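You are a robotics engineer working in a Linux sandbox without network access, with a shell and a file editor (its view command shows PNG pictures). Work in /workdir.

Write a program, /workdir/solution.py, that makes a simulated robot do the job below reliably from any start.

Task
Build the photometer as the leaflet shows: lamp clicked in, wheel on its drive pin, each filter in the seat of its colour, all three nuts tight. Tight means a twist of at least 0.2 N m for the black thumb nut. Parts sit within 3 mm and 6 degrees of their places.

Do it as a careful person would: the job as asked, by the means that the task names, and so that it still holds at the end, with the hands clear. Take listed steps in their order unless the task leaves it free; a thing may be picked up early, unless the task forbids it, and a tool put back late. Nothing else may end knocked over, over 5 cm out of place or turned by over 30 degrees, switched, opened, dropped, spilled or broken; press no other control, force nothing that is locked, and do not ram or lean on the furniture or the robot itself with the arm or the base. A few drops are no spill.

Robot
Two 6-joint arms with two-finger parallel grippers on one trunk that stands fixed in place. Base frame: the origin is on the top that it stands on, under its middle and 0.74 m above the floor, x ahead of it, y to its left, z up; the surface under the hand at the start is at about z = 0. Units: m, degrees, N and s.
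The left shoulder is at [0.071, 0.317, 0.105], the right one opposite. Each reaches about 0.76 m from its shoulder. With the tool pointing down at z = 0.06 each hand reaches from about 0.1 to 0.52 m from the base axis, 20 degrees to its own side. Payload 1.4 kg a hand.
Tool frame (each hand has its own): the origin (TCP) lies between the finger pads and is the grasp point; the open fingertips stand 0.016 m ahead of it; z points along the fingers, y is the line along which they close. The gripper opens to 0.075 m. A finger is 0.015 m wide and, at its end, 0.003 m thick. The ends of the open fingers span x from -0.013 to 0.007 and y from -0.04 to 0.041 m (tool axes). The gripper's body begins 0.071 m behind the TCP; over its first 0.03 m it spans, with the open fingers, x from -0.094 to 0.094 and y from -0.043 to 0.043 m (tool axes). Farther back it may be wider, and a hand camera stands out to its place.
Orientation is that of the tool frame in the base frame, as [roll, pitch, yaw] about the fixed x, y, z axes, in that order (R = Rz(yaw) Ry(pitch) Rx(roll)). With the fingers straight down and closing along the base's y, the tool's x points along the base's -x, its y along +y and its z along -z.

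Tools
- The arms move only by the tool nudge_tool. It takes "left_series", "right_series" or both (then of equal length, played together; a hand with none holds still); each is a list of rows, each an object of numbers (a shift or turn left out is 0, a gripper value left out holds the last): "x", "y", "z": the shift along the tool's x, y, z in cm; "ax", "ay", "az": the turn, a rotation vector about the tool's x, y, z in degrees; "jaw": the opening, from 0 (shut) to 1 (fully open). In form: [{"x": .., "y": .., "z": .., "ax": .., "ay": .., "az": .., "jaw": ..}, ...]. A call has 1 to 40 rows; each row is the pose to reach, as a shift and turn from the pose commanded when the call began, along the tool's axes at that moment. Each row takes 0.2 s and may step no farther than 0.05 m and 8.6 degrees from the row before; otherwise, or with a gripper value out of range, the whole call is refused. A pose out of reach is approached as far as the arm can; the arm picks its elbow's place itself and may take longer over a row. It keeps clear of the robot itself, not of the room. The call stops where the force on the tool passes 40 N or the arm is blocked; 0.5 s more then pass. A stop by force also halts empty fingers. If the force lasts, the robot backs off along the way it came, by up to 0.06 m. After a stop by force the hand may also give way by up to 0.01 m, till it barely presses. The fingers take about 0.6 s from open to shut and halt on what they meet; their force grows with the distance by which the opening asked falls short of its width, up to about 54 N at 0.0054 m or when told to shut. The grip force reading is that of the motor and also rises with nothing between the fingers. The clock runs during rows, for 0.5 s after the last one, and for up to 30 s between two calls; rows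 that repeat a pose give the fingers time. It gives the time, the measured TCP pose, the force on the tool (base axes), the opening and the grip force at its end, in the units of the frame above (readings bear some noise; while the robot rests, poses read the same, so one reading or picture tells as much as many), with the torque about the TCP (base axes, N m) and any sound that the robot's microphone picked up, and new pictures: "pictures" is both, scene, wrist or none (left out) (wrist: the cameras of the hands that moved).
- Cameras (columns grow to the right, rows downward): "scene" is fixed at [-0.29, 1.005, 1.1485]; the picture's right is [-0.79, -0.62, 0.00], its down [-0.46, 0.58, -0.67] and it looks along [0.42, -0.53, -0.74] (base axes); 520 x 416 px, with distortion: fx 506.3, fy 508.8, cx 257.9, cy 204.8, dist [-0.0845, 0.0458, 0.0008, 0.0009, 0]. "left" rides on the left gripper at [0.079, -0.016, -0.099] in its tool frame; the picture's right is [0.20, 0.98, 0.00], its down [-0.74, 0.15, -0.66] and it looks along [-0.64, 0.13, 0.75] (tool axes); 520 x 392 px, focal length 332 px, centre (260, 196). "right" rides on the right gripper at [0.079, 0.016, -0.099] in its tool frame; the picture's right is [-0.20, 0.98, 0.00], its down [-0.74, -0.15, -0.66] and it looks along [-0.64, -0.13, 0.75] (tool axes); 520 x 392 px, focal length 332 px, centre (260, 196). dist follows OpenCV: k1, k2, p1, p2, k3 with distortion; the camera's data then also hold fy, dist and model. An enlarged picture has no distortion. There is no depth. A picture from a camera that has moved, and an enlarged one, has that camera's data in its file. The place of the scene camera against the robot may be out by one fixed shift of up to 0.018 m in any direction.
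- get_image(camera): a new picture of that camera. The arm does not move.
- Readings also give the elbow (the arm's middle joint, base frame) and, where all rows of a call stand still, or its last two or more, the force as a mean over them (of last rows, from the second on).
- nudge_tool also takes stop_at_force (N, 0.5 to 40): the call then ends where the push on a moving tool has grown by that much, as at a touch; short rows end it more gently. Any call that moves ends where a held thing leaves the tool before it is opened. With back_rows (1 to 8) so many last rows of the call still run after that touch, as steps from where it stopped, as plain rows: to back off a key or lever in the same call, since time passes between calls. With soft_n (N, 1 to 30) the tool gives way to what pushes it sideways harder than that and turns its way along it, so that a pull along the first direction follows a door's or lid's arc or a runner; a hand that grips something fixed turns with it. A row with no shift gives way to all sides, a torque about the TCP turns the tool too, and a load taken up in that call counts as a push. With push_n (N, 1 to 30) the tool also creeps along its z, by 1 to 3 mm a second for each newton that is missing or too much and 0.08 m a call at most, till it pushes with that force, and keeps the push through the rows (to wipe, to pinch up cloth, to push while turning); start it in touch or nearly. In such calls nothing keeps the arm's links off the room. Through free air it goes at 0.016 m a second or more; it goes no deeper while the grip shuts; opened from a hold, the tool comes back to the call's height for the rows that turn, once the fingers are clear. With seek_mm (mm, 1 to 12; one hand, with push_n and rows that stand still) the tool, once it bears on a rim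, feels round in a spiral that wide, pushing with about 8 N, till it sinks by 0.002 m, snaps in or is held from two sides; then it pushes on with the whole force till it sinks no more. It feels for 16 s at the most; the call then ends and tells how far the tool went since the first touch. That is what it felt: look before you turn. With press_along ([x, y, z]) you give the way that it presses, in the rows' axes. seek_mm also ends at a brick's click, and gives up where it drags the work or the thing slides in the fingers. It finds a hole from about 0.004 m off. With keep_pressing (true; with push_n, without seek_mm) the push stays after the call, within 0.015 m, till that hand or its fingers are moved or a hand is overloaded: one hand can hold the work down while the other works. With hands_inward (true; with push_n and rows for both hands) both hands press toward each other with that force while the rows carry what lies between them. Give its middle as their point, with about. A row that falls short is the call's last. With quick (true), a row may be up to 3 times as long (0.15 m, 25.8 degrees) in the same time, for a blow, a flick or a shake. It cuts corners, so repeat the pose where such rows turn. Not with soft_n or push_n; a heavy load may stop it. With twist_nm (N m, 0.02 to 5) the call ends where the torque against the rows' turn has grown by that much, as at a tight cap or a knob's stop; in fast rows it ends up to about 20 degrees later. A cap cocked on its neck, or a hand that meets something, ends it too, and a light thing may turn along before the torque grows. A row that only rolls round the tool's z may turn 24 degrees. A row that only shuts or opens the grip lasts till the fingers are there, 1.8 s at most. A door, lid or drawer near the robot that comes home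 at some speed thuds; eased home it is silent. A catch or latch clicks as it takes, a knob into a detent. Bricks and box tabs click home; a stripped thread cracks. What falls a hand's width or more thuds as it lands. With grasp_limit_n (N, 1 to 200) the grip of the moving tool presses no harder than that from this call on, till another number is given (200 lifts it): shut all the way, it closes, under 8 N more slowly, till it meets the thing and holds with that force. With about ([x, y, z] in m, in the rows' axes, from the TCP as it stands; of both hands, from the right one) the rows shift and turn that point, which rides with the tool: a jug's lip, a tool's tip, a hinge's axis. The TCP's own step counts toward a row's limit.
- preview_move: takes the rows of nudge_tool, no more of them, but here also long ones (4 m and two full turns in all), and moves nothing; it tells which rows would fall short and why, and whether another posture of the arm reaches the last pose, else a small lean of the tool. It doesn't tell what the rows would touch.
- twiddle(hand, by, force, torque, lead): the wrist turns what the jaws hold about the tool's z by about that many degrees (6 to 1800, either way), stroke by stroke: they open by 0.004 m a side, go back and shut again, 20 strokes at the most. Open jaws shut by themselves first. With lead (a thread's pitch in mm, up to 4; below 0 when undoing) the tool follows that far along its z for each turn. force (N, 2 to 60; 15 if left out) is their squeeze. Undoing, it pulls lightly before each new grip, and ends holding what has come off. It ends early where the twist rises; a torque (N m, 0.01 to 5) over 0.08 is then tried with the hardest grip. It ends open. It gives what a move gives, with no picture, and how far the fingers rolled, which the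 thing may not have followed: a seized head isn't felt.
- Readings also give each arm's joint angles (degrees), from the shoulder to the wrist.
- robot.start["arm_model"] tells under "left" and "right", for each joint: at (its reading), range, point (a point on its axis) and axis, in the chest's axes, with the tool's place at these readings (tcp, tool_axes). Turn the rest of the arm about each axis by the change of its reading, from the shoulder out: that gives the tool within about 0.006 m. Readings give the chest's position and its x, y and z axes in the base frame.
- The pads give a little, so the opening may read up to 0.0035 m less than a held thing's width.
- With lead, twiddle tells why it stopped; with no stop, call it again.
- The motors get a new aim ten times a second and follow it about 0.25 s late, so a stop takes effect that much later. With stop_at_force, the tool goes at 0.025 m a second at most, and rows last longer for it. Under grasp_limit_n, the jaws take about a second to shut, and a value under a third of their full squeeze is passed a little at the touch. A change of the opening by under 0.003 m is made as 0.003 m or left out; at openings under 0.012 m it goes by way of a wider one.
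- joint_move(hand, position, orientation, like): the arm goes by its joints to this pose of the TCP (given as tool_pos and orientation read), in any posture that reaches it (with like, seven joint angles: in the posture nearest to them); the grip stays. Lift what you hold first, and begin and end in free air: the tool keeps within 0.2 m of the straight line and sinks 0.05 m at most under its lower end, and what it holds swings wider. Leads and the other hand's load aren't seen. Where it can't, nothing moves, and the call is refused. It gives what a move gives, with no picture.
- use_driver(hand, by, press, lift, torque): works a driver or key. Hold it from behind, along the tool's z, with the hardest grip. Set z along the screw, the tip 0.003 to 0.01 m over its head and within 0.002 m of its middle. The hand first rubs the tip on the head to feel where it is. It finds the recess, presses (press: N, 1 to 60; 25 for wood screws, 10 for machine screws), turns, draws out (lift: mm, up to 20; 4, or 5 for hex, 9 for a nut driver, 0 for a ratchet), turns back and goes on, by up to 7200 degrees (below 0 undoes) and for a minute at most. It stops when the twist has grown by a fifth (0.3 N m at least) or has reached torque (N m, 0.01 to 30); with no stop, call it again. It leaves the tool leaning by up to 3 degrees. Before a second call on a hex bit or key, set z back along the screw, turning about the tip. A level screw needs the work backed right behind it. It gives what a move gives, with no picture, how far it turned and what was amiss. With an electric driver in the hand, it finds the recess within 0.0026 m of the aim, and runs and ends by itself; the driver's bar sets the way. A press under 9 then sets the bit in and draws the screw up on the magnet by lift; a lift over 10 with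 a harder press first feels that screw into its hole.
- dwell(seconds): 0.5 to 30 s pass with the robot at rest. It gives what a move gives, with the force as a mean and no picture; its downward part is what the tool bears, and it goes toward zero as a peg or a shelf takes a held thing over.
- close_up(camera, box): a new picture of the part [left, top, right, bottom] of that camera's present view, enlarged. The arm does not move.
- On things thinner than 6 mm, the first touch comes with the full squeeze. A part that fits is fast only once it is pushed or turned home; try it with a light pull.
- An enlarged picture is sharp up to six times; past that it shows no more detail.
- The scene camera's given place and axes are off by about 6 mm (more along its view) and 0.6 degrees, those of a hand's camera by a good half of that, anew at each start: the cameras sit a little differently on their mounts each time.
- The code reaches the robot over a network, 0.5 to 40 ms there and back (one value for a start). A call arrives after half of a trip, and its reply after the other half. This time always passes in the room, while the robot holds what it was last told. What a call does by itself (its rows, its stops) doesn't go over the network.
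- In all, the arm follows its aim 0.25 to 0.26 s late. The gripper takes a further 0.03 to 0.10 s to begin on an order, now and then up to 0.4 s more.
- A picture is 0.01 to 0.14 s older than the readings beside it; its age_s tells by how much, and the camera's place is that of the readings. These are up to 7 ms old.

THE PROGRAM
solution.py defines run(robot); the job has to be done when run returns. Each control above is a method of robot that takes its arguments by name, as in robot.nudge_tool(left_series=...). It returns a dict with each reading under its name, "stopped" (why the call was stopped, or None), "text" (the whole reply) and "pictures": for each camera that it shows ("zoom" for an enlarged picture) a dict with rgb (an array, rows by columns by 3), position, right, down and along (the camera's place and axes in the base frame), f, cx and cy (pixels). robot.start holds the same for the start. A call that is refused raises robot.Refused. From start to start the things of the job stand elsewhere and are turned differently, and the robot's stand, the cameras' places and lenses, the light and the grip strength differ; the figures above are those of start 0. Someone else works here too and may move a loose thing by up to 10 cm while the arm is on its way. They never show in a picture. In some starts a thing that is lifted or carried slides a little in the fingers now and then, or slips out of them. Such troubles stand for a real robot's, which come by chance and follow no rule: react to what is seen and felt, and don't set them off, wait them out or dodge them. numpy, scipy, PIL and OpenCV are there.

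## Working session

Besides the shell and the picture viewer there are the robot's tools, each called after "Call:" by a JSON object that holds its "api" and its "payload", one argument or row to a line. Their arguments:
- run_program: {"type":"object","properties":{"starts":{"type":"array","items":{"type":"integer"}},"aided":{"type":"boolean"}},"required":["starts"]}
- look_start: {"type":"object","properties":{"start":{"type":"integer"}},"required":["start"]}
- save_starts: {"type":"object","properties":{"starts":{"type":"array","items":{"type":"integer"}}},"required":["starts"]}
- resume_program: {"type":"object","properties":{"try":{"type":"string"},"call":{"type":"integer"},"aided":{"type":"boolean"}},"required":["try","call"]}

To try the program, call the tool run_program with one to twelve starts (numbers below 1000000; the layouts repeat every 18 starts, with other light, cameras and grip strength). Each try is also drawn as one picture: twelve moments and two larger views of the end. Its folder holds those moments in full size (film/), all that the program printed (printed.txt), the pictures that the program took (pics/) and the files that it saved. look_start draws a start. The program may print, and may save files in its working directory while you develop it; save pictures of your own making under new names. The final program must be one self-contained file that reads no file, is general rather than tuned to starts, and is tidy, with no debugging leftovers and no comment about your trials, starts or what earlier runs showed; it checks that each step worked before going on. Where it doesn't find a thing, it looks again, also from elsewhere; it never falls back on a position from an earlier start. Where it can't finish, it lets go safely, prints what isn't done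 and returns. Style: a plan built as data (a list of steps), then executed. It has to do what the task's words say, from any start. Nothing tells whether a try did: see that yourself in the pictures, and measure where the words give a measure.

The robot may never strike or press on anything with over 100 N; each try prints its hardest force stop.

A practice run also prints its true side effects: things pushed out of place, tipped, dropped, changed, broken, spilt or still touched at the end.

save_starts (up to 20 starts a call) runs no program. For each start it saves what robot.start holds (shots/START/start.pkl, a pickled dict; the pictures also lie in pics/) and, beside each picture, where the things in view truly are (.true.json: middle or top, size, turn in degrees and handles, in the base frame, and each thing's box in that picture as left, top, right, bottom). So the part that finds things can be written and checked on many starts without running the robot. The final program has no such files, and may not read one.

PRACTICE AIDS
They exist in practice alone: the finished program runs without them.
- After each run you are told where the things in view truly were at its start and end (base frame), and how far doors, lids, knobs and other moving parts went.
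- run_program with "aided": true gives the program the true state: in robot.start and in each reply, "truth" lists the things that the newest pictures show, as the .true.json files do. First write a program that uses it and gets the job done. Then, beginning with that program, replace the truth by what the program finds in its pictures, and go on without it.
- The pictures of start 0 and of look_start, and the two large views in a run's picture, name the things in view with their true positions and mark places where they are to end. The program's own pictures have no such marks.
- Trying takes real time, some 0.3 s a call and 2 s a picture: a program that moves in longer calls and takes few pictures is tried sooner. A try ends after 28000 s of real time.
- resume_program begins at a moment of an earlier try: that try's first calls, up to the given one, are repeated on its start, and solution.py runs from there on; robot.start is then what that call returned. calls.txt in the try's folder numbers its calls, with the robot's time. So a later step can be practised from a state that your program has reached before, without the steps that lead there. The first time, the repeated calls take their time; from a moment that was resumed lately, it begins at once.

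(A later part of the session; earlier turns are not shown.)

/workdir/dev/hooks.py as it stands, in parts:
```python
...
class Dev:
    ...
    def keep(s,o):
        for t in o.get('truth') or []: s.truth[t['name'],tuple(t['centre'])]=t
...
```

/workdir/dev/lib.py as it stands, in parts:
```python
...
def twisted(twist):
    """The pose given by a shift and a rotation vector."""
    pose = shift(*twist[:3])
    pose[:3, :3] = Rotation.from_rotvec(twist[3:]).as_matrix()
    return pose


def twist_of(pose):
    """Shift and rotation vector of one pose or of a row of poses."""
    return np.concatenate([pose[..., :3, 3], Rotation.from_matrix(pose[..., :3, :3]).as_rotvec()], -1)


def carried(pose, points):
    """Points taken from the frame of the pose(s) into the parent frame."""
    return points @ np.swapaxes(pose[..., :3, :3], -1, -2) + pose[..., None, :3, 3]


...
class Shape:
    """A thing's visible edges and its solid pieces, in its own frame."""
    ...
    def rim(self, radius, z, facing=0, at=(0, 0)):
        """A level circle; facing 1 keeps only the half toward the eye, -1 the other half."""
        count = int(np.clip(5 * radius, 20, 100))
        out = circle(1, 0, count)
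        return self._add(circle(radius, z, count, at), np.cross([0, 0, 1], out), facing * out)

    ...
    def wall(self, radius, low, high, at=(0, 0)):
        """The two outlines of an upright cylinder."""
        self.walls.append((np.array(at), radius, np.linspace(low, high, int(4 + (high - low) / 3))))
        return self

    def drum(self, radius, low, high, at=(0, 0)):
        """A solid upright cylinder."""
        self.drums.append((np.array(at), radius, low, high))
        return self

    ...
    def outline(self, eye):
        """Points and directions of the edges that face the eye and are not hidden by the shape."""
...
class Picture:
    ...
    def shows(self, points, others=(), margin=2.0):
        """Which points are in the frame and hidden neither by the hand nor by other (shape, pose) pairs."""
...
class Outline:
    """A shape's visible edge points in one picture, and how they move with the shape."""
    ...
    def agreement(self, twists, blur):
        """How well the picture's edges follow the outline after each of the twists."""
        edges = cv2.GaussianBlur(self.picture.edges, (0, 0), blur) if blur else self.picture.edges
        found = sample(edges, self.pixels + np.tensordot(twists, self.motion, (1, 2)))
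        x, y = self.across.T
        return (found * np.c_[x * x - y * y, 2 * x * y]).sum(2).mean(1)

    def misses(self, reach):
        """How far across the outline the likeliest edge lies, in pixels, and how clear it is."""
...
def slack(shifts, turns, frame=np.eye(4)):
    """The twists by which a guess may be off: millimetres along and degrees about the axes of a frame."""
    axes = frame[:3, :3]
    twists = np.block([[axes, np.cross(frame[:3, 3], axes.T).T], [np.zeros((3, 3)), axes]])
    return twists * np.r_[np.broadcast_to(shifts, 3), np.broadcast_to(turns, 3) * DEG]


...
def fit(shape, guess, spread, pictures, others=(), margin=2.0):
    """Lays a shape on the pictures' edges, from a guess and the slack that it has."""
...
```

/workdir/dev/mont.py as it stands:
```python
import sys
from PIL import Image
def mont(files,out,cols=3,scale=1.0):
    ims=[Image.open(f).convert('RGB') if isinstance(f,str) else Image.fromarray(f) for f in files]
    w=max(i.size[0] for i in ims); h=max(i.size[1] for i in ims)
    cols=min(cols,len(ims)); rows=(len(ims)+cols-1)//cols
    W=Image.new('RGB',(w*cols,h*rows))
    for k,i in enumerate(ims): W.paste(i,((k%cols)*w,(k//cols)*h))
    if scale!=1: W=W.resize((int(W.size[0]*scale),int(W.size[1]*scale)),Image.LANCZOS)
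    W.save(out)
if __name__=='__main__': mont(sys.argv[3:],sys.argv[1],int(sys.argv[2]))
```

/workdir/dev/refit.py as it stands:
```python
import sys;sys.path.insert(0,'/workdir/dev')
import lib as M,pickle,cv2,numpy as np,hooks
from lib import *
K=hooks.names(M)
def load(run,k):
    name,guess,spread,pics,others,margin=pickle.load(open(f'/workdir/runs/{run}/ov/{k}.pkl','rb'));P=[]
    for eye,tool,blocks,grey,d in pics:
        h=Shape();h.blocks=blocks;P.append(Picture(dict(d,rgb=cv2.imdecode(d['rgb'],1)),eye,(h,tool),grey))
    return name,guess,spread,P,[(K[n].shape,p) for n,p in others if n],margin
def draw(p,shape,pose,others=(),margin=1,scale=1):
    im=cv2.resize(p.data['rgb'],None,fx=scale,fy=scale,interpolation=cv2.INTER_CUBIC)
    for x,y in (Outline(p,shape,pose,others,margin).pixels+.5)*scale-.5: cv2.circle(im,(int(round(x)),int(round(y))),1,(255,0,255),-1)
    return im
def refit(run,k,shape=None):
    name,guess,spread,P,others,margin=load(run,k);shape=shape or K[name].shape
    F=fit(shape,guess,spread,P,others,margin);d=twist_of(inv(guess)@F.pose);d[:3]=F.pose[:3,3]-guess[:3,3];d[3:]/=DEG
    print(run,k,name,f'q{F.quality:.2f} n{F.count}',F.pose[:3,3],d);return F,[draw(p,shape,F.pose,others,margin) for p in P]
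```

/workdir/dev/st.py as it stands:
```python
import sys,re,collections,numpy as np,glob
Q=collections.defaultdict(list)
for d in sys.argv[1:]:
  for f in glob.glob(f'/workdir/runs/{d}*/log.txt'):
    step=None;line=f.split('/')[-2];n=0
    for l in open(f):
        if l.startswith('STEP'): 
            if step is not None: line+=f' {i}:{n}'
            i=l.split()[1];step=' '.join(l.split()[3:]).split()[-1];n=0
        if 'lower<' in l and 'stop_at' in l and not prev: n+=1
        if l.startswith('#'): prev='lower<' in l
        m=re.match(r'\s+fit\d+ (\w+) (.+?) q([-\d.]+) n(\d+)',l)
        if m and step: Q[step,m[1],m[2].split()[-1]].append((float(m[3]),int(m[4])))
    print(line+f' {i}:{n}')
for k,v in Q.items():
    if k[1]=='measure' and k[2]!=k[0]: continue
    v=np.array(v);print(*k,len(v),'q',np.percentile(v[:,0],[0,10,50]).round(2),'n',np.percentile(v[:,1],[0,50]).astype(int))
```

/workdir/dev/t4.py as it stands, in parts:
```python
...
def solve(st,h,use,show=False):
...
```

Call:
{"api": "run_program", "payload": {
  "starts": [37,38,41,42,44,46]
}}

```text
start 37: the program ran to its end; ended at 1494 s after 1029 calls; force stops 0; side effects: none; picture: runs/027_start37/film.png
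truly, at the start (base frame, m): white lamp diffuser middle [0.241, -0.338, 0.011], turned -57.0 degrees; filter wheel middle [0.438, 0.147, 0.01], turned -33.0 degrees; red colour filter middle [0.289, 0.119, 0.012], turned -91.0 degrees; orange colour filter middle [0.238, 0.17, 0.012], turned -91.0 degrees; yellow colour filter middle [0.291, 0.219, 0.012], turned -91.0 degrees; green colour filter middle [0.236, 0.07, 0.012], turned -91.0 degrees; teal colour filter middle [0.239, 0.22, 0.012], turned -91.0 degrees; blue colour filter middle [0.287, 0.069, 0.012], turned -91.0 degrees; purple colour filter middle [0.237, 0.12, 0.012], turned -91.0 degrees; white colour filter middle [0.29, 0.169, 0.012], turned -91.0 degrees; spacer tube middle [0.269, -0.38, 0.028], turned -57.0 degrees; spacer tube middle [0.296, -0.422, 0.028], turned -57.0 degrees; blue vial bridge middle [0.421, -0.309, 0.012], turned -7.0 degrees; brown standard vial middle [0.486, -0.372, 0.027], turned -98.0 degrees; black sensor hood middle [0.136, 0.068, 0.031], turned -43.0 degrees; brass lamp plug middle [0.171, -0.324, 0.012], turned -57.0 degrees
truly, at the end (base frame, m): filter wheel middle [0.335, -0.069, 0.066], turned -91.0 degrees; red colour filter middle [0.334, -0.117, 0.068], turned 28.0 degrees; orange colour filter middle [0.368, -0.103, 0.068], turned -41.0 degrees; yellow colour filter middle [0.382, -0.07, 0.068], turned -72.0 degrees; green colour filter middle [0.369, -0.036, 0.068], turned 89.0 degrees; teal colour filter middle [0.335, -0.021, 0.068], turned -23.0 degrees; blue colour filter middle [0.301, -0.035, 0.068], turned 59.0 degrees; purple colour filter middle [0.287, -0.068, 0.068], turned -171.0 degrees; white colour filter middle [0.3, -0.102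, 0.068], turned -42.0 degrees; spacer tube middle [0.401, -0.117, 0.056], turned -18.0 degrees; blue vial bridge middle [0.334, -0.117, 0.092], turned 90.0 degrees; black sensor hood middle [0.334, -0.118, 0.119], turned -93.0 degrees; black thumb nut middle [0.335, -0.07, 0.084], turned -25.0 degrees; black thumb nut middle [0.401, -0.118, 0.096], turned -18.0 degrees; steel parts tray middle [0.233, -0.373, 0.006], turned -57.0 degrees
The photometer is built.
t=1494 wall=2729 calls=1029

start 38: the program ran to its end; ended at 1398 s after 969 calls; force stops 0; side effects: none; picture: runs/027_start38/film.png
truly, at the start (base frame, m): white lamp diffuser middle [0.336, -0.205, 0.011], turned -123.0 degrees; filter wheel middle [0.448, 0.318, 0.01], turned 2.0 degrees; red colour filter middle [0.297, 0.276, 0.012], turned -94.0 degrees; orange colour filter middle [0.248, 0.329, 0.012], turned -94.0 degrees; yellow colour filter middle [0.303, 0.375, 0.012], turned -94.0 degrees; green colour filter middle [0.242, 0.229, 0.012], turned -94.0 degrees; teal colour filter middle [0.252, 0.379, 0.012], turned -94.0 degrees; blue colour filter middle [0.294, 0.226, 0.012], turned -94.0 degrees; purple colour filter middle [0.245, 0.279, 0.012], turned -94.0 degrees; white colour filter middle [0.3, 0.326, 0.012], turned -94.0 degrees; spacer tube middle [0.309, -0.247, 0.028], turned -123.0 degrees; spacer tube middle [0.281, -0.289, 0.028], turned -123.0 degrees; blue vial bridge middle [0.221, -0.389, 0.012], turned 80.0 degrees; black sensor hood middle [0.161, 0.418, 0.031], turned 10.0 degrees; brass lamp plug middle [0.32, -0.135, 0.012], turned -123.0 degrees; black thumb nut middle [0.293, -0.177, 0.012], turned -123.0 degrees
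truly, at the end (base frame, m): filter wheel middle [0.335, 0.08, 0.066], turned -90.0 degrees; orange colour filter middle [0.369, 0.046, 0.068], turned -145.0 degrees; yellow colour filter middle [0.382, 0.08, 0.068], turned -54.0 degrees; green colour filter middle [0.368, 0.114, 0.068], turned 116.0 degrees; blue vial bridge middle [0.336, 0.033, 0.092], turned 90.0 degrees; black sensor hood middle [0.335, 0.033, 0.119], turned -120.0 degrees; black thumb nut middle [0.335, 0.08, 0.084], turned -82.0 degrees; black thumb nut middle [0.401, 0.032, 0.096], turned -163.0 degrees; steel parts tray middle [0.273, 0.302, 0.006], turned -94.0 degrees; steel parts tray middle [0.301, -0.212, 0.006], turned -123.0 degrees
[3.0 call 238 _answer<call<g<play<screw<attempt] Trying again: row 1 steps farther than a row can; nothing moved.
[18.0 call 942 check<attempt] Trying again: the hood is not in its place.
The photometer is built.
t=1398 wall=2355 calls=968

start 41: the program ran to its end; ended at 1528 s after 1024 calls; force stops 0; side effects: none; picture: runs/027_start41/film.png
truly, at the start (base frame, m): white lamp diffuser middle [0.285, -0.37, 0.011], turned -75.0 degrees; filter wheel middle [0.381, 0.118, 0.01], turned 11.0 degrees; red colour filter middle [0.201, 0.12, 0.012], turned -85.0 degrees; orange colour filter middle [0.145, 0.165, 0.012], turned -85.0 degrees; yellow colour filter middle [0.192, 0.219, 0.012], turned -85.0 degrees; green colour filter middle [0.154, 0.065, 0.012], turned -85.0 degrees; teal colour filter middle [0.14, 0.214, 0.012], turned -85.0 degrees; blue colour filter middle [0.206, 0.07, 0.012], turned -85.0 degrees; purple colour filter middle [0.149, 0.115, 0.012], turned -85.0 degrees; white colour filter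 middle [0.197, 0.169, 0.012], turned -85.0 degrees; spacer tube middle [0.298, -0.419, 0.028], turned -75.0 degrees; spacer tube middle [0.311, -0.467, 0.028], turned -75.0 degrees; blue vial bridge middle [0.441, -0.344, 0.012], turned -12.0 degrees; brown standard vial middle [0.536, -0.397, 0.027], turned -100.0 degrees; black sensor hood middle [0.45, 0.313, 0.031], turned -89.0 degrees; brass lamp plug middle [0.222, -0.335, 0.012], turned -75.0 degrees
truly, at the end (base frame, m): filter wheel middle [0.334, -0.07, 0.066], turned -90.0 degrees; orange colour filter middle [0.368, -0.104, 0.068], turned -76.0 degrees; yellow colour filter middle [0.382, -0.071, 0.068], turned -76.0 degrees; green colour filter middle [0.369, -0.036, 0.068], turned -96.0 degrees; teal colour filter middle [0.335, -0.022, 0.068], turned 114.0 degrees; blue colour filter middle [0.301, -0.035, 0.068], turned -106.0 degrees; purple colour filter middle [0.286, -0.07, 0.068], turned 126.0 degrees; white colour filter middle [0.3, -0.104, 0.068], turned -116.0 degrees; spacer tube middle [0.268, -0.118, 0.056], turned -35.0 degrees; spacer tube middle [0.401, -0.117, 0.056], turned -16.0 degrees; blue vial bridge middle [0.335, -0.117, 0.092], turned 90.0 degrees; black sensor hood middle [0.336, -0.118, 0.119], turned 179.0 degrees; black thumb nut middle [0.335, -0.07, 0.084], turned 174.0 degrees; black thumb nut middle [0.269, -0.118, 0.096], turned -16.0 degrees; black thumb nut middle [0.401, -0.118, 0.096], turned 7.0 degrees; steel parts tray middle [0.267, -0.401, 0.006], turned -75.0 degrees
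[17.0 call 859 insert<attempt] Trying again: the vial does not go in.
[17.1 call 946 insert<attempt] Trying again: the vial does not go in.
The photometer is built.
t=1528 wall=2580 calls=1024

start 42: the program ran to its end; ended at 1297 s after 897 calls; force stops 0; side effects: none; picture: runs/027_start42/film.png
truly, at the start (base frame, m): white lamp diffuser middle [0.281, -0.053, 0.011], turned -118.0 degrees; filter wheel middle [0.449, 0.474, 0.01], turned -5.0 degrees; red colour filter middle [0.15, 0.489, 0.012], turned -117.0 degrees; orange colour filter middle [0.127, 0.558, 0.012], turned -117.0 degrees; yellow colour filter middle [0.196, 0.578, 0.012], turned -117.0 degrees; green colour filter middle [0.081, 0.469, 0.012], turned -117.0 degrees; teal colour filter middle [0.15, 0.602, 0.012], turned -117.0 degrees; blue colour filter middle [0.128, 0.445, 0.012], turned -117.0 degrees; purple colour filter middle [0.104, 0.513, 0.012], turned -117.0 degrees; white colour filter middle [0.173, 0.534, 0.012], turned -117.0 degrees; spacer tube middle [0.257, -0.097, 0.028], turned -118.0 degrees; spacer tube middle [0.233, -0.141, 0.028], turned -118.0 degrees; blue vial bridge middle [0.441, 0.105, 0.012], turned -176.0 degrees; brown standard vial middle [0.082, 0.147, 0.027], turned 159.0 degrees; black sensor hood middle [0.364, 0.6, 0.031], turned -105.0 degrees; black thumb nut middle [0.235, -0.028, 0.012], turned -118.0 degrees
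truly, at the end (base frame, m): filter wheel middle [0.285, 0.28, 0.066], turned -90.0 degrees; orange colour filter middle [0.318, 0.246, 0.068], turned 155.0 degrees; yellow colour filter middle [0.332, 0.28, 0.068], turned -97.0 degrees; green colour filter middle [0.318, 0.314, 0.068], turned 133.0 degrees; teal colour filter middle [0.284, 0.328, 0.068], turned -166.0 degrees; blue colour filter middle [0.25, 0.314, 0.068], turned 173.0 degrees; purple colour filter middle [0.236, 0.28, 0.068], turned -128.0 degrees; white colour filter middle [0.25, 0.246, 0.068], turned -146.0 degrees; spacer tube middle [0.219, 0.232, 0.056], turned -39.0 degrees; spacer tube middle [0.351, 0.232, 0.056], turned -35.0 degrees; blue vial bridge middle [0.285, 0.232, 0.092], turned 89.0 degrees; black sensor hood middle [0.286, 0.232, 0.119], turned -174.0 degrees; black thumb nut middle [0.285, 0.28, 0.084], turned -118.0 degrees; black thumb nut middle [0.219, 0.232, 0.096], turned -89.0 degrees; black thumb nut middle [0.351, 0.232, 0.096], turned -46.0 degrees; steel parts tray middle [0.139, 0.523, 0.006], turned -117.0 degrees
The photometer is built.
t=1297 wall=2232 calls=897

start 44: the program ran to its end; ended at 1506 s after 994 calls; force stops 0; side effects: none; picture: runs/027_start44/film.png
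truly, at the start (base frame, m): white lamp diffuser middle [0.338, -0.563, 0.011], turned -97.0 degrees; filter wheel middle [0.396, -0.076, 0.01], turned -39.0 degrees; red colour filter middle [0.21, -0.05, 0.012], turned -64.0 degrees; orange colour filter middle [0.142, -0.027, 0.012], turned -64.0 degrees; yellow colour filter middle [0.167, 0.041, 0.012], turned -64.0 degrees; green colour filter middle [0.185, -0.117, 0.012], turned -64.0 degrees; teal colour filter middle [0.12, 0.018, 0.012], turned -64.0 degrees; blue colour filter middle [0.232, -0.095, 0.012], turned -64.0 degrees; purple colour filter middle [0.163, -0.072, 0.012], turned -64.0 degrees; white colour filter middle [0.189, -0.004, 0.012], turned -64.0 degrees; spacer tube middle [0.332, -0.612, 0.028], turned -97.0 degrees; spacer tube middle [0.327, -0.662, 0.028], turned -97.0 degrees; blue vial bridge middle [0.126, -0.56, 0.012], turned 170.0 degrees; brown standard vial middle [0.543, -0.602, 0.027], turned -85.0 degrees; black sensor hood middle [0.45, 0.062, 0.031], turned -106.0 degrees; brass lamp plug middle [0.293, -0.507, 0.012], turned -97.0 degrees
truly, at the end (base frame, m): filter wheel middle [0.335, -0.27, 0.066], turned -91.0 degrees; orange colour filter middle [0.368, -0.305, 0.068], turned 165.0 degrees; yellow colour filter middle [0.383, -0.271, 0.068], turned -106.0 degrees; green colour filter middle [0.369, -0.237, 0.068], turned -6.0 degrees; teal colour filter middle [0.336, -0.223, 0.068], turned -15.0 degrees; blue colour filter middle [0.301, -0.236, 0.068], turned -76.0 degrees; purple colour filter middle [0.286, -0.27, 0.068], turned -56.0 degrees; white colour filter middle [0.3, -0.304, 0.068], turned -96.0 degrees; spacer tube middle [0.269, -0.318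, 0.056], turned -47.0 degrees; spacer tube middle [0.401, -0.318, 0.056], turned -28.0 degrees; blue vial bridge middle [0.335, -0.317, 0.092], turned -90.0 degrees; brown standard vial middle [0.335, -0.317, 0.114], turned -76.0 degrees; black sensor hood middle [0.335, -0.316, 0.119], turned -146.0 degrees; black thumb nut middle [0.335, -0.27, 0.084], turned -157.0 degrees; black thumb nut middle [0.269, -0.318, 0.096], turned -56.0 degrees; black thumb nut middle [0.401, -0.318, 0.096], turned -34.0 degrees
[14.0 call 600 play<run<convey<attempt] Trying again: the bridge slipped out.
[14.1 call 681 insert<attempt] Trying again: the bridge does not go in.
[17.0 call 881 lose<look_closely<take<attempt] Trying again: the vial is not where it was.
[17.1 call 893 lose<look_closely<take<attempt] Trying again: the vial is not where it was.
[17.2 call 903 lose<look_closely<take<attempt] Trying again: the vial is not where it was.
The photometer is built.
t=1506 wall=2523 calls=994

start 46: the program ran to its end; ended at 172 s after 94 calls; force stops 0; side effects: none; picture: runs/027_start46/film.png
truly, at the start (base frame, m): white lamp diffuser middle [0.308, -0.434, 0.011], turned -67.0 degrees; filter wheel middle [0.422, 0.063, 0.01], turned -70.0 degrees; red colour filter middle [0.171, -0.061, 0.012], turned -97.0 degrees; orange colour filter middle [0.125, -0.006, 0.012], turned -97.0 degrees; yellow colour filter middle [0.183, 0.038, 0.012], turned -97.0 degrees; green colour filter middle [0.114, -0.105, 0.012], turned -97.0 degrees; teal colour filter middle [0.131, 0.044, 0.012], turned -97.0 degrees; blue colour filter middle [0.165, -0.111, 0.012], turned -97.0 degrees; purple colour filter middle [0.12, -0.056, 0.012], turned -97.0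 degrees; white colour filter middle [0.177, -0.012, 0.012], turned -97.0 degrees; spacer tube middle [0.327, -0.48, 0.028], turned -67.0 degrees; spacer tube middle [0.347, -0.526, 0.028], turned -67.0 degrees; blue vial bridge middle [0.477, -0.443, 0.012], turned 24.0 degrees; brown standard vial middle [0.044, -0.457, 0.027], turned 15.0 degrees; brass lamp plug middle [0.24, -0.409, 0.012], turned -67.0 degrees; black thumb nut middle [0.26, -0.455, 0.012], turned -67.0 degrees
truly, at the end (base frame, m): white lamp diffuser middle [0.308, -0.434, 0.011], turned -67.0 degrees; filter wheel middle [0.422, 0.063, 0.01], turned -70.0 degrees; red colour filter middle [0.171, -0.061, 0.012], turned -97.0 degrees; orange colour filter middle [0.125, -0.006, 0.012], turned -97.0 degrees; yellow colour filter middle [0.183, 0.038, 0.012], turned -97.0 degrees; green colour filter middle [0.114, -0.105, 0.012], turned -97.0 degrees; teal colour filter middle [0.131, 0.044, 0.012], turned -97.0 degrees; blue colour filter middle [0.165, -0.111, 0.012], turned -97.0 degrees; purple colour filter middle [0.12, -0.056, 0.012], turned -97.0 degrees; white colour filter middle [0.177, -0.012, 0.012], turned -97.0 degrees; spacer tube middle [0.327, -0.48, 0.028], turned -67.0 degrees; spacer tube middle [0.347, -0.526, 0.028], turned -67.0 degrees; blue vial bridge middle [0.477, -0.443, 0.012], turned 24.0 degrees; brown standard vial middle [0.044, -0.457, 0.027], turned 15.0 degrees; black sensor hood middle [0.32, 0.245, 0.031], turned 125.0 degrees; brass lamp plug middle [0.24, -0.409, 0.012], turned -67.0 degrees
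[0.0 call 93 travel<shoot<search<attempt] Trying again: no way is clear.
[0.1 call 93 travel<shoot<search<attempt] Trying again: no way is clear.
[0.2 call 93 travel<shoot<search<attempt] Trying again: no way is clear.
[0.3 call 93 travel<shoot<search<attempt] Trying again: no way is clear.
[0.4 call 93 travel<shoot<search<attempt] Trying again: no way is clear.
[0.5 call 93 travel<shoot<search<attempt] Trying again: no way is clear.
[0.6 call 93 travel<shoot<search<attempt] Trying again: no way is clear.
[0.7 call 93 travel<shoot<search<attempt] Trying again: no way is clear.
[0.8 call 93 travel<shoot<search<attempt] Trying again: no way is clear.
[0.9 call 93 travel<shoot<search<attempt] Trying again: no way is clear.
[0.10 call 93 travel<shoot<search<attempt] Trying again: no way is clear.
[0.11 call 93 travel<shoot<search<attempt] Trying again: no way is clear.
Stopped, because too many attempts have failed. Not put in: lamp plug, diffuser, wheel, thumb nut, red filter, orange filter, yellow filter, green filter, teal filter, blue filter, purple filter, white filter, spacer, spacer, bridge, thumb nut, thumb nut, vial, hood.
t=172 wall=309 calls=94
```

```bash
cd /workdir/dev; python3 st.py 027 | head -7; cd ../runs; echo; awk '/STEP 17 0/,/STEP 17 1/' 027_start41/log.txt | sed -n '/convey/,$p' | cut -c1-150 | head -48
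```

```text
027_start42 0:1 1:1 2:1 3:1 4:1 5:1 6:1 7:1 8:1 9:1 10:1 11:1 12:1 13:1 14:5 15:1 16:1 17:2 18:2
027_start37 0:1 1:1 2:1 3:1 4:1 5:1 6:1 7:1 8:1 9:1 10:1 11:1 12:1 13:1 14:1 15:1 16:1 17:4 18:2
027_start38 0:2 1:1 2:1 3:1 3:0 4:1 5:1 6:1 7:1 8:1 9:1 10:1 11:1 12:1 13:1 14:2 15:1 16:1 17:4 18:2 18:0
027_start46 0:0 0:0 0:0 0:0 0:0 0:0 0:0 0:0 0:0 0:0 0:0 0:0
027_start44 0:1 1:1 2:1 3:2 4:1 5:1 6:1 7:1 8:1 9:1 10:1 11:1 12:1 13:1 14:0 14:5 14:2 15:1 16:1 17:0 17:0 17:0 17:1 18:1
027_start41 0:1 1:1 2:1 3:1 4:1 5:1 6:1 7:1 8:1 9:1 10:1 11:1 12:1 13:1 14:3 15:1 16:1 17:5 17:6 17:2 18:1
plug measure plug 15 q [0.86 0.88 0.95] n [103 103]

#793 1261s r run<convey 29 p[ 332.2 -107.1  179.4] F[4.5 2.3 2.1] T[-0.02, 0.1, 0.07] o30.7 
#794 1262s r run<move 2 p[ 333.  -108.2  178.1] F[5.3 1.5 2.8] T[-0.02, 0.07, 0.05] o30.7 
  fit290 line_up vial q0.79 n114 at[ 325.2 -122.   119.3] d[ 4.   1.3  1.1 -1.2 -2.8  0.2]
  fit291 see_guide None q0.91 n288 at[ 319.7 -121.7   81.4] d[-1.1  1.3  1.4  0.1 -0.1 -0.1]
#797 1263s r run<move 2 p[ 334.5 -106.   174.1] F[-2.5 -2.4 -1.4] T[0.0, -0.1, 0.05] o30.7 
#798 1264s r run<move 2 p[ 330.9 -107.2  170.9] F[1.7 1.4 0.8] T[0.02, -0.06, 0.02] o30.7 
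  fit292 line_up vial q0.79 n113 at[ 320.4 -121.8  112.6] d[ 0.3 -0.2 -0.2 -0.1  0.1  0. ]
  fit293 see_guide None q0.86 n249 at[ 319.9 -122.1   80.7] d[-0.9  0.8  0.7  0.3 -0.3 -0.1]
#801 1265s r run<move 2 p[ 328.  -108.4  167.1] F[1.3 1.1 1.1] T[-0.02, 0.03, -0.05] o30.7 
#802 1266s r run<move 2 p[ 329.3 -108.4  165. ] F[3.4 2.2 2.5] T[-0.05, 0.04, -0.02] o30.7 
#803 1267s r run<move 2 p[ 330.3 -108.8  165.5] F[ 0.8  1.4 -0.4] T[-0.03, 0.06, -0.09] o30.7 
#804 1268s r run<move 2 p[ 330.9 -107.7  165.5] F[2.8 1.7 1. ] T[-0.05, 0.05, -0.03] o30.7 
#805 1270s r lower<insert 6 p[ 329.2 -108.8  160.8] F[-4.3 -1.9 -1.4] T[-0.04, 0.0, -0.01] o30.7 {'stop_at_force': 16} stopped in row 5 (right hand): 
  fit294 line_up vial q0.77 n85 at[ 316.3 -123.4  103.7] d[-2.8 -0.7  1.4  0.6  1.  -0.1]
  fit295 see_guide None q0.88 n178 at[ 320.1 -122.    80.4] d[-0.7  1.   0.4  0.1  0.  -0.3]
#808 1271s r run<move 4 p[ 334.1 -105.2  174.1] F[-4.1 -2.2 -3.4] T[0.06, -0.02, 0.01] o30.7 
  fit296 line_up vial q0.79 n113 at[ 324.2 -119.   115.6] d[ 2.6  0.7 -1.2 -0.5 -1.   0.1]
  fit297 see_guide None q0.90 n262 at[ 319.8 -121.3   80.7] d[-1.   1.6  0.7  0.2 -0.2  0.5]
#811 1273s r run<move 2 p[ 331.1 -107.2  171.6] F[-2.6 -2.3 -1.1] T[0.1, -0.01, 0.02] o30.7 
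  fit298 line_up vial q0.75 n114 at[ 320.6 -121.7  113.3] d[ 0.2 -0.  -0.1 -0.1  0.   0. ]
  fit299 see_guide None q0.87 n260 at[ 319.3 -121.4   80.6] d[-1.5  1.5  0.6  0.3 -0.2  0.5]
#814 1274s r run<move 2 p[ 329.5 -108.6  167.8] F[-0.2  0.2  0.9] T[0.03, 0.0, -0.03] o30.7 
#815 1275s r run<move 2 p[ 329.2 -109.4  163.2] F[3.9 3.  3. ] T[-0.02, 0.03, -0.06] o30.7 
#816 1276s r run<move 2 p[ 328.6 -107.2  165.6] F[ 2.   1.1 -0.8] T[-0.07, 0.04, -0.09] o30.7 
#817 1277s r run<move 2 p[ 330.6 -106.7  167.7] F[-1.7 -2.8 -2.2] T[-0.02, 0.0, -0.06] o30.7 
#818 1278s r lower<insert 7 p[ 329.  -109.4  160.6] F[-3.4 -2.3  0. ] T[-0.03, -0.03, -0.04] o30.7 {'stop_at_force': 16} stopped in row 6 (right hand)
  fit300 line_up vial q0.72 n94 at[ 316.1 -124.3  103.5] d[-2.8 -0.7  1.4  0.6  1.  -0.1]
  fit301 see_guide None q0.88 n168 at[ 320.3 -122.4   80.2] d[-0.5  0.5  0.2  0.3 -0.2  0.2]
#821 1280s r run<move 4 p[ 333.9 -105.9  173.5] F[-4.  -2.2 -3.5] T[0.08, -0.06, 0.08] o30.7 
  fit302 line_up vial q0.78 n115 at[ 324.4 -120.2  114.9] d[ 2.9  0.7 -1.4 -0.7 -1.   0.1]
  fit303 see_guide None q0.90 n276 at[ 320.  -121.8   80.7] d[-0.8  1.2  0.7  0.1 -0.  -0.1]
#824 1281s r run<move 2 p[ 330.5 -107.1  172.2] F[-3.6 -3.  -2.2] T[0.04, -0.02, 0.05] o30.7 
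  fit304 line_up vial q0.77 n114 at[ 320.  -121.7  113.9] d[-0.1  0.   0.1  0.1 -0.  -0. ]
  fit305 see_guide None q0.86 n270 at[ 319.5 -121.4   80.7] d[-1.3  1.6  0.7  0.2 -0.1 -0.1]
#827 1283s r run<move 3 p[ 328.5 -108.5  167.8] F[-3.3 -2.5 -2.4] T[0.02, 0.01, 0.04] o30.7 
#828 1284s r run<move 2 p[ 330.2 -107.4  164.8] F[3.6 3.  2.5] T[-0.02, 0.07, 0.05] o30.7 
#829 1285s r run<move 2 p[ 330.4 -107.4  165.3] F[4.3 2.1 2.2] T[-0.05, 0.03, -0.01] o30.7 
#830 1286s r run<move 2 p[ 330.  -107.   165.8] F[2.  0.8 0.5] T[-0.04, 0.06, 0.0] o30.7 
#831 1287s r lower<insert 7 p[ 328.3 -107.8  160.6] F[-4.  -3.1 -1.1] T[0.02, -0.02, 0.0] o30.7 {'stop_at_force': 16} stopped in row 6 (right hand): t
  fit306 line_up vial q0.75 n98 at[ 315.6 -122.8  103.4] d[-2.6 -0.6  1.3  0.6  0.9 -0.1]
  fit307 see_guide None q0.88 n168 at[ 319.6 -120.9   80.2] d[-1.2  2.   0.2  0.3 -0.3  0.4]
#834 1289s r run<move 4 p[ 334.  -105.5  175.2] F[-3.  -3.2 -4.5] T[0.08, -0.04, -0.01] o30.7 
  fit308 line_up vial q0.77 n114 at[ 324.3 -119.6  116.7] d[ 2.4  0.6 -1.1 -0.5 -0.9  0.1]
  fit309 see_guide None q0.91 n252 at[ 320.2 -122.    80.6] d[-0.6  0.9  0.6  0.2 -0.1  0.1]
#837 1290s r run<move 2 p[ 331.4 -107.4  171.1] F[-0.1  0.3  1.9] T[0.05, -0.03, -0.05] o30.7 
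  fit310 line_up vial q0.78 n113 at[ 320.8 -122.   112.8] d[ 0.1  0.  -0.1 -0.1  0.1  0. ]
  fit311 see_guide None q0.85 n252 at[ 319.8 -122.3   80.8] d[-1.   0.6  0.8  0.3 -0.2  0.1]
#840 1292s r run<move 2 p[ 329.7 -110.3  166.9] F[3.9 4.2 2. ] T[-0.03, 0.01, -0.09] o30.7 
```

```bash
cd /workdir/runs; awk '/STEP 3 0/,/STEP 3 1/' 027_start38/log.txt | tail -12 | cut -c1-190; echo; awk '/STEP 18 0/,0' 027_start38/log.txt | sed -n '/lower/,$p' | grep -v "run<move" | cut -c1-150 | tail -32; echo; awk '/STEP 17 0/,/STEP 18 0/' 027_start44/log.txt | grep "measure vial\|!!" | cut -c1-150
```

```text
  fit87 line_up thumb nut q0.88 n106 at[340.   77.2  84.4] d[ 0.3 -0.2 -0.2 -0.6 -0.2 -0. ]
  fit88 see_guide None q0.84 n876 at[339.9  77.   56.3] d[ 0.6  1.5  0.3  0.1 -0.  -0.1]
  fit89 line_up thumb nut q0.87 n106 at[340.   77.2  84.4] d[ 0. -0. -0. -0. -0. -0.]
  fit90 see_guide None q0.84 n877 at[339.9  77.   56.3] d[ 0.5  1.5  0.3  0.1 -0.   0.1]
#234 330s l screw<attempt 13 p[338.6  84.7 106.5] F[-5.4  0.8 -4.7] T[0.07, -0.01, 0.07] o25.1 {'twist_nm': 0.25}
#235 334s l regrip<screw 16 p[338.5  86.8 107.1] F[-2.3  2.9 -0.3] T[0.11, 0.12, -0.06] o24.6 {'quick': True, 'grasp_limit_n': 40}
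#236 335s l let_go<attempt 1 p[338.8  87.8 107. ] F[ 3.6 -3.   4.3] T[0.2, 0.34, 0.06] o24.6 
#237 336s l set_fingers<let_go 1 p[338.8  87.9 107. ] F[ 0.3 -0.3  0.1] T[0.0, -0.01, 0.0] o34.8 
#238 338s l run<move 5 p[341.6  85.9 126.3] F[-3.6  2.9 -3.6] T[0.0, -0.04, 0.0] o34.8 
!! 3 0 Refused('row 1 steps farther than a row can; nothing moved') _answer<call<g<play<screw<attempt
== checkpoint 3_1 call 238 t=338 wall=523
STEP 3 1 thumb nut

  fit347 see_guide None q0.74 n165 at[339.6  28.6  80.3] d[-0.3  1.1  0.3  0.2 -0.2 -1.4]
  fit348 line_up hood q0.85 n214 at[338.   28.2 111.7] d[-0. -0. -0. -0.  0.  0.]
  fit349 see_guide None q0.81 n54 at[337.1  28.6  83.1] d[-2.9  1.1  3.1  0.2  0.1 -1.6]
  fit350 see_guide None q0.78 n1114 at[339.7  27.2  80.4] d[-0.2 -0.2  0.4 -0.1  0.3 -0.2]
#934 1360s l lower<insert 7 p[338.1  37.9 146.6] F[ 4.1 -2.8  3.5] T[0.03, 0.0, -0.07] o44.8 {'stop_at_force': 16}
  fit351 line_up hood q0.86 n214 at[338.7  28.6  88.7] d[-0.   0.   0.1  0.1 -0.   0. ]
  fit352 see_guide None q0.86 n56 at[340.6  28.   79.4] d[ 0.6  0.5 -0.6 -0.  -0.  -1.4]
  fit353 see_guide None q0.77 n1276 at[340.2  27.6  80.3] d[0.3 0.1 0.3 0.6 0.3 0. ]
#937 1361s l let_go<attempt 1 p[338.3  38.1 146.8] F[ 2.8 -1.3  0.1] T[0.04, -0.01, 0.0] o44.8 
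#938 1362s l set_fingers<let_go 1 p[337.9  37.8 147.1] F[ 2.9 -2.7  0.8] T[0.04, 0.0, -0.05] o54.8 
#940 1365s l set_fingers<check 1 p[339.6  37.1 177.1] F[-2.4  1.7 -2.3] T[-0.01, -0.05, -0.01] o54.8 
  fit354 see_guide None q0.49 n75 at[334.6  29.4  84.7] d[-5.3  1.9  4.7  0.3  0.2 -1.2]
  fit355 check hood q0.86 n206 at[338.7  28.7  88.1] d[ 4.  -0.7 -4.6  0.3  0.3  0. ]
!! 18 0 Trouble('the hood is not in its place') check<attempt
== checkpoint 18_1 call 942 t=1365 wall=2321
STEP 18 1 hood
#943 1368s l run<travel 9 p[277.8 119.8 149.3] F[ 2.4 -3.   2.8] T[0.0, 0.1, -0.06] o74.8 
#946 1372s l run<travel 13 p[323.4 192.4 144.7] F[ 1.2 -1.2  0.9] T[0.06, -0.07, 0.05] o74.8 
  fit356 find_fallen hood q0.78 n363 at[338.3  28.4  89.6] d[-1.7  0.9  1.6 -0.3  0.6  0. ]
  fit357 find_fallen hood q0.47 n86 at[336.8  24.  149.5] d[-3.1 -3.5  8.5 -0.4  3.  -0. ]
#951 1378s l run<travel 13 p[331.3  35.6 189. ] F[-3.6  3.3 -4.3] T[-0.04, -0.03, -0.09] o61.6 
  fit358 measure hood q0.84 n199 at[340.6  28.7  87.8] d[ 2.3  0.3 -1.8 -0.5  0.3  0. ]
  fit359 measure hood q0.88 n199 at[340.2  28.9  88.1] d[-0.4  0.2  0.3 -0.4  0.2  0. ]
  fit360 measure hood q0.80 n223 at[339.3  28.2  88.9] d[-1.  -0.7  0.8 -0.3  0.2  0. ]
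#961 1386s l set_fingers<take 1 p[336.   39.7 145.2] F[ 0.2 -0.2  0.8] T[0.03, 0.05, -0.06] o44.8 {'grasp_limit_n': 40}
#962 1387s l let_go<attempt 1 p[336.   39.7 145.3] F[0.8 1.1 0. ] T[0.06, -0.01, -0.03] o44.8 
#963 1388s l set_fingers<let_go 1 p[335.7  39.6 145.4] F[ 0.1  0.5 -1.8] T[0.04, 0.01, -0.03] o53.7 
#965 1391s l set_fingers<check 1 p[337.4  39.2 175.6] F[-4.1  3.1 -2.9] T[0.02, 0.0, -0.04] o53.7 
  fit361 see_guide None q0.86 n38 at[340.2  28.1  79.7] d[ 0.2  0.7 -0.3 -0.1 -0.  -1.4]
  fit362 see_guide None q0.74 n831 at[339.2  27.1  80.7] d[-0.8 -0.3  0.7 -0.3 -0.1  0.5]
  fit363 check hood q0.88 n204 at[339.6  28.4  88.1] d[ 0.4  1.3 -0.6 -0.   0.4 -0. ]
#968 1398s l run<travel 27 p[286.4 509.  322. ] F[ 0.3  1.6 -0.3] T[0.1, -0.02, -0.04] o53.7 

  fit323 measure vial q0.53 n94 at[ 531.4 -606.6    5.2] d[-1.5  1.5  3.2 -0.  -0.  -0. ]
  fit324 measure vial q0.41 n94 at[ 531.6 -606.8    6.3] d[ 0.2 -0.2  1.1  0.   0.  -0. ]
!! 17 0 Trouble('the vial is not where it was') lose<look_closely<take<attempt
  fit325 measure vial q0.56 n94 at[ 531.3 -606.2    3.7] d[-5.8 -0.2  1.3  0.  -0.1  0. ]
  fit326 measure vial q0.43 n94 at[ 531.4 -606.7    5.7] d[ 0.1 -0.5  2.   0.  -0.   0. ]
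!! 17 1 Trouble('the vial is not where it was') lose<look_closely<take<attempt
  fit327 measure vial q0.57 n94 at[ 531.1 -606.1    2.4] d[-6.4 -0.4  0.8 -0.1  0.1 -0. ]
  fit328 measure vial q0.42 n94 at[ 531.4 -606.7    5.4] d[ 0.4 -0.6  2.9  0.   0.  -0. ]
!! 17 2 Trouble('the vial is not where it was') lose<look_closely<take<attempt
  fit329 measure vial q0.86 n112 at[ 530.3 -608.5    4.9] d[14.2 -9.5 -5.1 -0.7 -0.8  0. ]
  fit330 measure vial q0.81 n114 at[ 531.5 -609.     4.4] d[ 1.2 -0.5 -0.4 -0.9 -1.2 -0. ]
  fit331 measure vial q0.59 n149 at[ 533.9 -608.2    4.6] d[ 2.4  0.9  0.2 -0.1  0.2 -0. ]
```

```bash
cd /workdir/dev; export OMP_NUM_THREADS=1; python3 -c "
from refit import *
from mont import mont
ims=[]
for run,k in(('027_start41',292),('027_start41',294),('027_start44',324),('027_start44',331),('027_start41',288),('027_start41',289)):
    name,guess,spread,P,others,margin=load(run,k);F=fit(K[name].shape,guess,spread,P,others,margin);print(name,P[0].size,F.quality)
    ims.append(draw(P[0],K[name].shape,F.pose,others,margin,520/P[0].size[0]))
mont(ims,'../v/a.png',3)"
```

```text
vial [520 392] 0.7866395369637357
vial [520 392] 0.7723315085062297
vial [520 392] 0.40800039412795536
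vial [520 392] 0.5945692388103783
vial [520 392] 0.8626292761284694
vial [520 392] 0.7760699313713328
```

View /workdir/v/a.png

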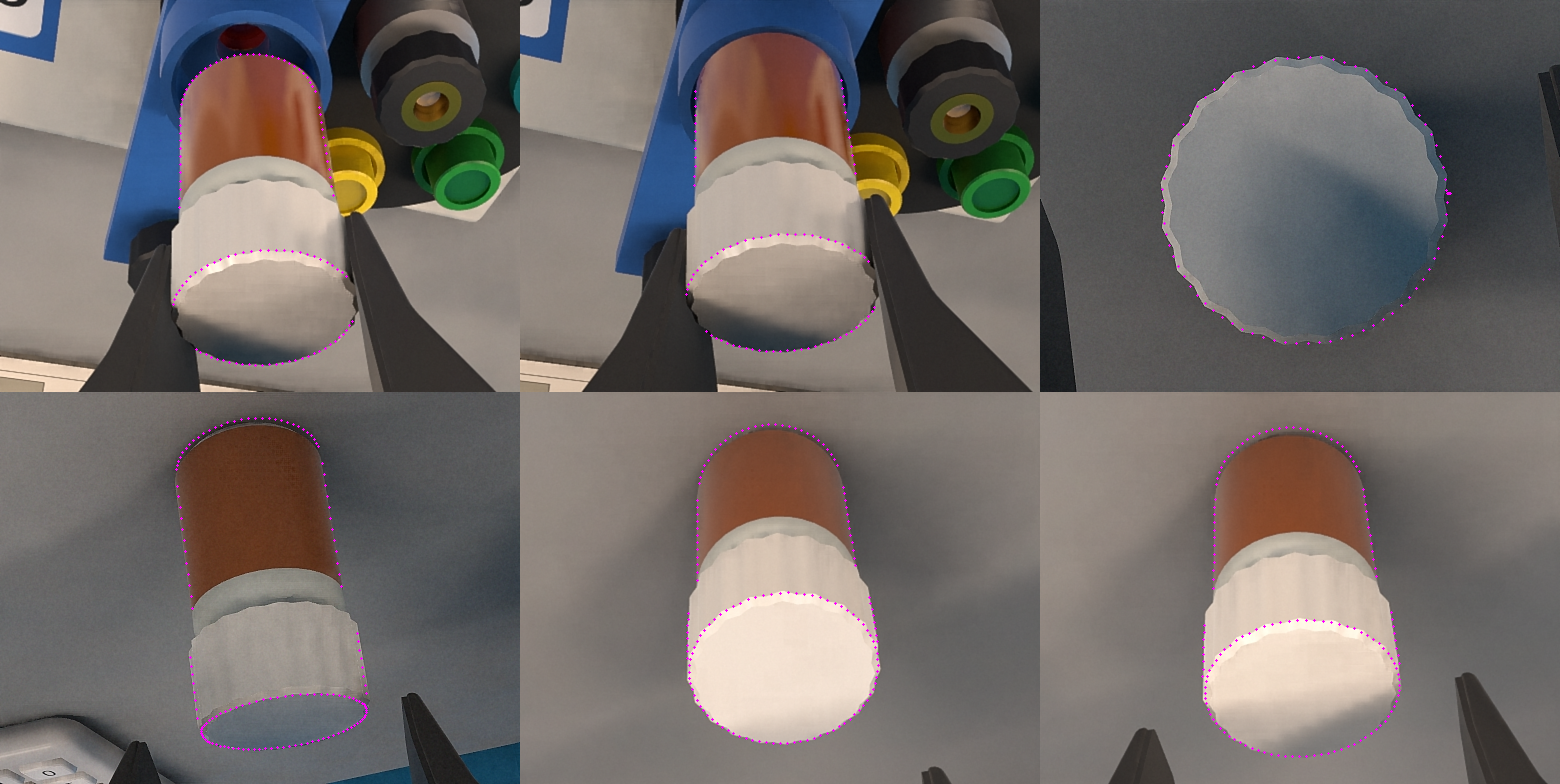

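```bash
cd /workdir/dev; export OMP_NUM_THREADS=1; cat > x3.py <<'E'
from refit import *
import re,glob
data=[]
for d in sorted(glob.glob('../runs/02[47]_start*')):
    run=d.split('/')[-1];L=re.findall(r'fit(\d+) (measure|line_up|check) vial q\S+ n(\d+)',open(d+'/log.txt').read());seen={}
    for k,who,n in L:
        if seen.get(who,0)>=3 : continue
        name,guess,spread,P,others,margin=load(run,k);p=P[0]
        if p.focal<600: continue
        seen[who]=seen.get(who,0)+1
        data.append([run,k,who,guess,p,others])
print(len(data))
par=dict(top=[14.8,53.],cham=[15.9,52.],btop=[14.4,29.],bbot=[14.4,2.],capb=[15.8,36.],wall=[14.4,0],capw=[16,0])
def pieces(par):
    S={}
    def solid(s): return s.drum(14.3,2,36).drum(15.3,36,52)
    S['top']=solid(Shape().rim(*par['top'],1));S['cham']=solid(Shape().rim(*par['cham'],-1));S['btop']=solid(Shape().rim(*par['btop'],1));S['bbot']=solid(Shape().rim(*par['bbot'],1))
    S['wall']=solid(Shape().wall(par['wall'][0],4,28));S['capw']=solid(Shape().wall(par['capw'][0],38,50));S['capb']=solid(Shape().rim(*par['capb'],1))
    return S
def whole(S,skip=('capb',)):
    w=Shape();w.drums=S['top'].drums
    for n,s in S.items():
        if n not in skip: w.edges=np.concatenate([w.edges,s.edges]);w.walls+=s.walls
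    return w
S=pieces(par);W=whole(S);poses=[]
for run,k,who,guess,p,others in data:
    sp=slack((.5,.5,.3),(.5,.5,.1)) if who=='check' else slack((3,3,3),(3,3,.1))
    F=fit(W,guess,sp,[p],others,1);poses.append(F.pose)
free=[('top',0),('cham',0),('cham',1),('btop',0),('btop',1),('bbot',0),('bbot',1),('wall',0),('capw',0),('capb',1)]
for it in range(10):
    S=pieces(par);H=np.eye(len(free))*4.;g=np.zeros(len(free));keep=[];cl={n:[] for n in S}
    for (run,k,who,guess,p,others),T in zip(data,poses):
        A=[];B=[];m=[]
        for n,s in S.items():
            pts,_=s.outline((inv(T)@p.eye)[:3,3]);pts=pts[p.shows(carried(T,pts),others,1)]
            if len(pts)<3: continue
            o=Outline(p,s,T,others,1);miss,clear=o.misses(10 if it<3 else 6 if it<6 else 4);noise=np.hypot(.5,.15*o.scale);w=np.sqrt(clear/(1+(miss/(2*noise))**2))/noise
            J=np.einsum('ni,nij->nj',o.across,o.motion);rad=pts*[1,1,0];rad/=norm(rad,axis=1,keepdims=True);b=np.zeros((len(pts),len(free)))
            for j,(nn,c) in enumerate(free):
                if nn==n: b[:,j]=(J[:,:3]*rad).sum(1) if c==0 else J[:,2]
            A.append(w[:,None]*J);B.append(w[:,None]*b);m.append(w*miss);cl[n].append((o.agreement(np.zeros((1,6)),0)[0],np.median(abs(miss)/o.scale)))
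        A,B,m=np.vstack(A),np.vstack(B),np.concatenate(m)
        sp=slack((.5,.5,.2),(.4,.4,.1)) if who=='check' else slack((4,4,4),(.5,.5,.1) if who=='measure' else (3,3,.1));pr=inv(sp@sp.T)*9
        Haa=A.T@A+pr;ga=A.T@m-pr@twist_of(inv(guess)@T);Hab=A.T@B
        H+=B.T@B-Hab.T@np.linalg.solve(Haa,Hab);g+=B.T@m-Hab.T@np.linalg.solve(Haa,ga);keep.append((Haa,ga,Hab))
    d=np.linalg.solve(H,g)
    for (n,c),x in zip(free,d): par[n][c]+=x
    poses=[T@twisted(np.linalg.solve(Haa,ga-Hab@d)) for T,(Haa,ga,Hab) in zip(poses,keep)]
    if it%3==0: print({n:np.round(v,2).tolist() for n,v in par.items()})
print({n:np.round(np.median(v,0),2).tolist() for n,v in cl.items()})
from mont import mont
W=whole(pieces(par),());mont([draw(data[i][4],W,poses[i],data[i][5],1) for i in range(0,len(data),max(1,len(data)//6))][:6],'../v/a.png',3)
E
python3 x3.py
```

```text
51
{'top': [14.79, 53.0], 'cham': [15.69, 52.15], 'btop': [14.47, 29.73], 'bbot': [14.45, 1.88], 'capb': [15.8, 36.69], 'wall': [14.47, 0.0], 'capw': [16.02, 0.0]}
{'top': [14.8, 53.0], 'cham': [15.57, 52.28], 'btop': [14.55, 29.84], 'bbot': [14.5, 1.77], 'capb': [15.8, 36.91], 'wall': [14.54, 0.0], 'capw': [16.04, 0.0]}
{'top': [14.78, 53.0], 'cham': [15.57, 52.29], 'btop': [14.55, 29.86], 'bbot': [14.51, 1.8], 'capb': [15.8, 36.94], 'wall': [14.55, 0.0], 'capw': [16.04, 0.0]}
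{'top': [14.77, 53.0], 'cham': [15.58, 52.29], 'btop': [14.55, 29.86], 'bbot': [14.51, 1.8], 'capb': [15.8, 36.95], 'wall': [14.55, 0.0], 'capw': [16.04, 0.0]}
{'top': [0.61, 0.12], 'cham': [0.78, 0.11], 'btop': [0.98, 0.02], 'bbot': [0.96, 0.02], 'wall': [0.91, 0.06], 'capw': [0.98, 0.06], 'capb': [0.72, 0.15]}
```

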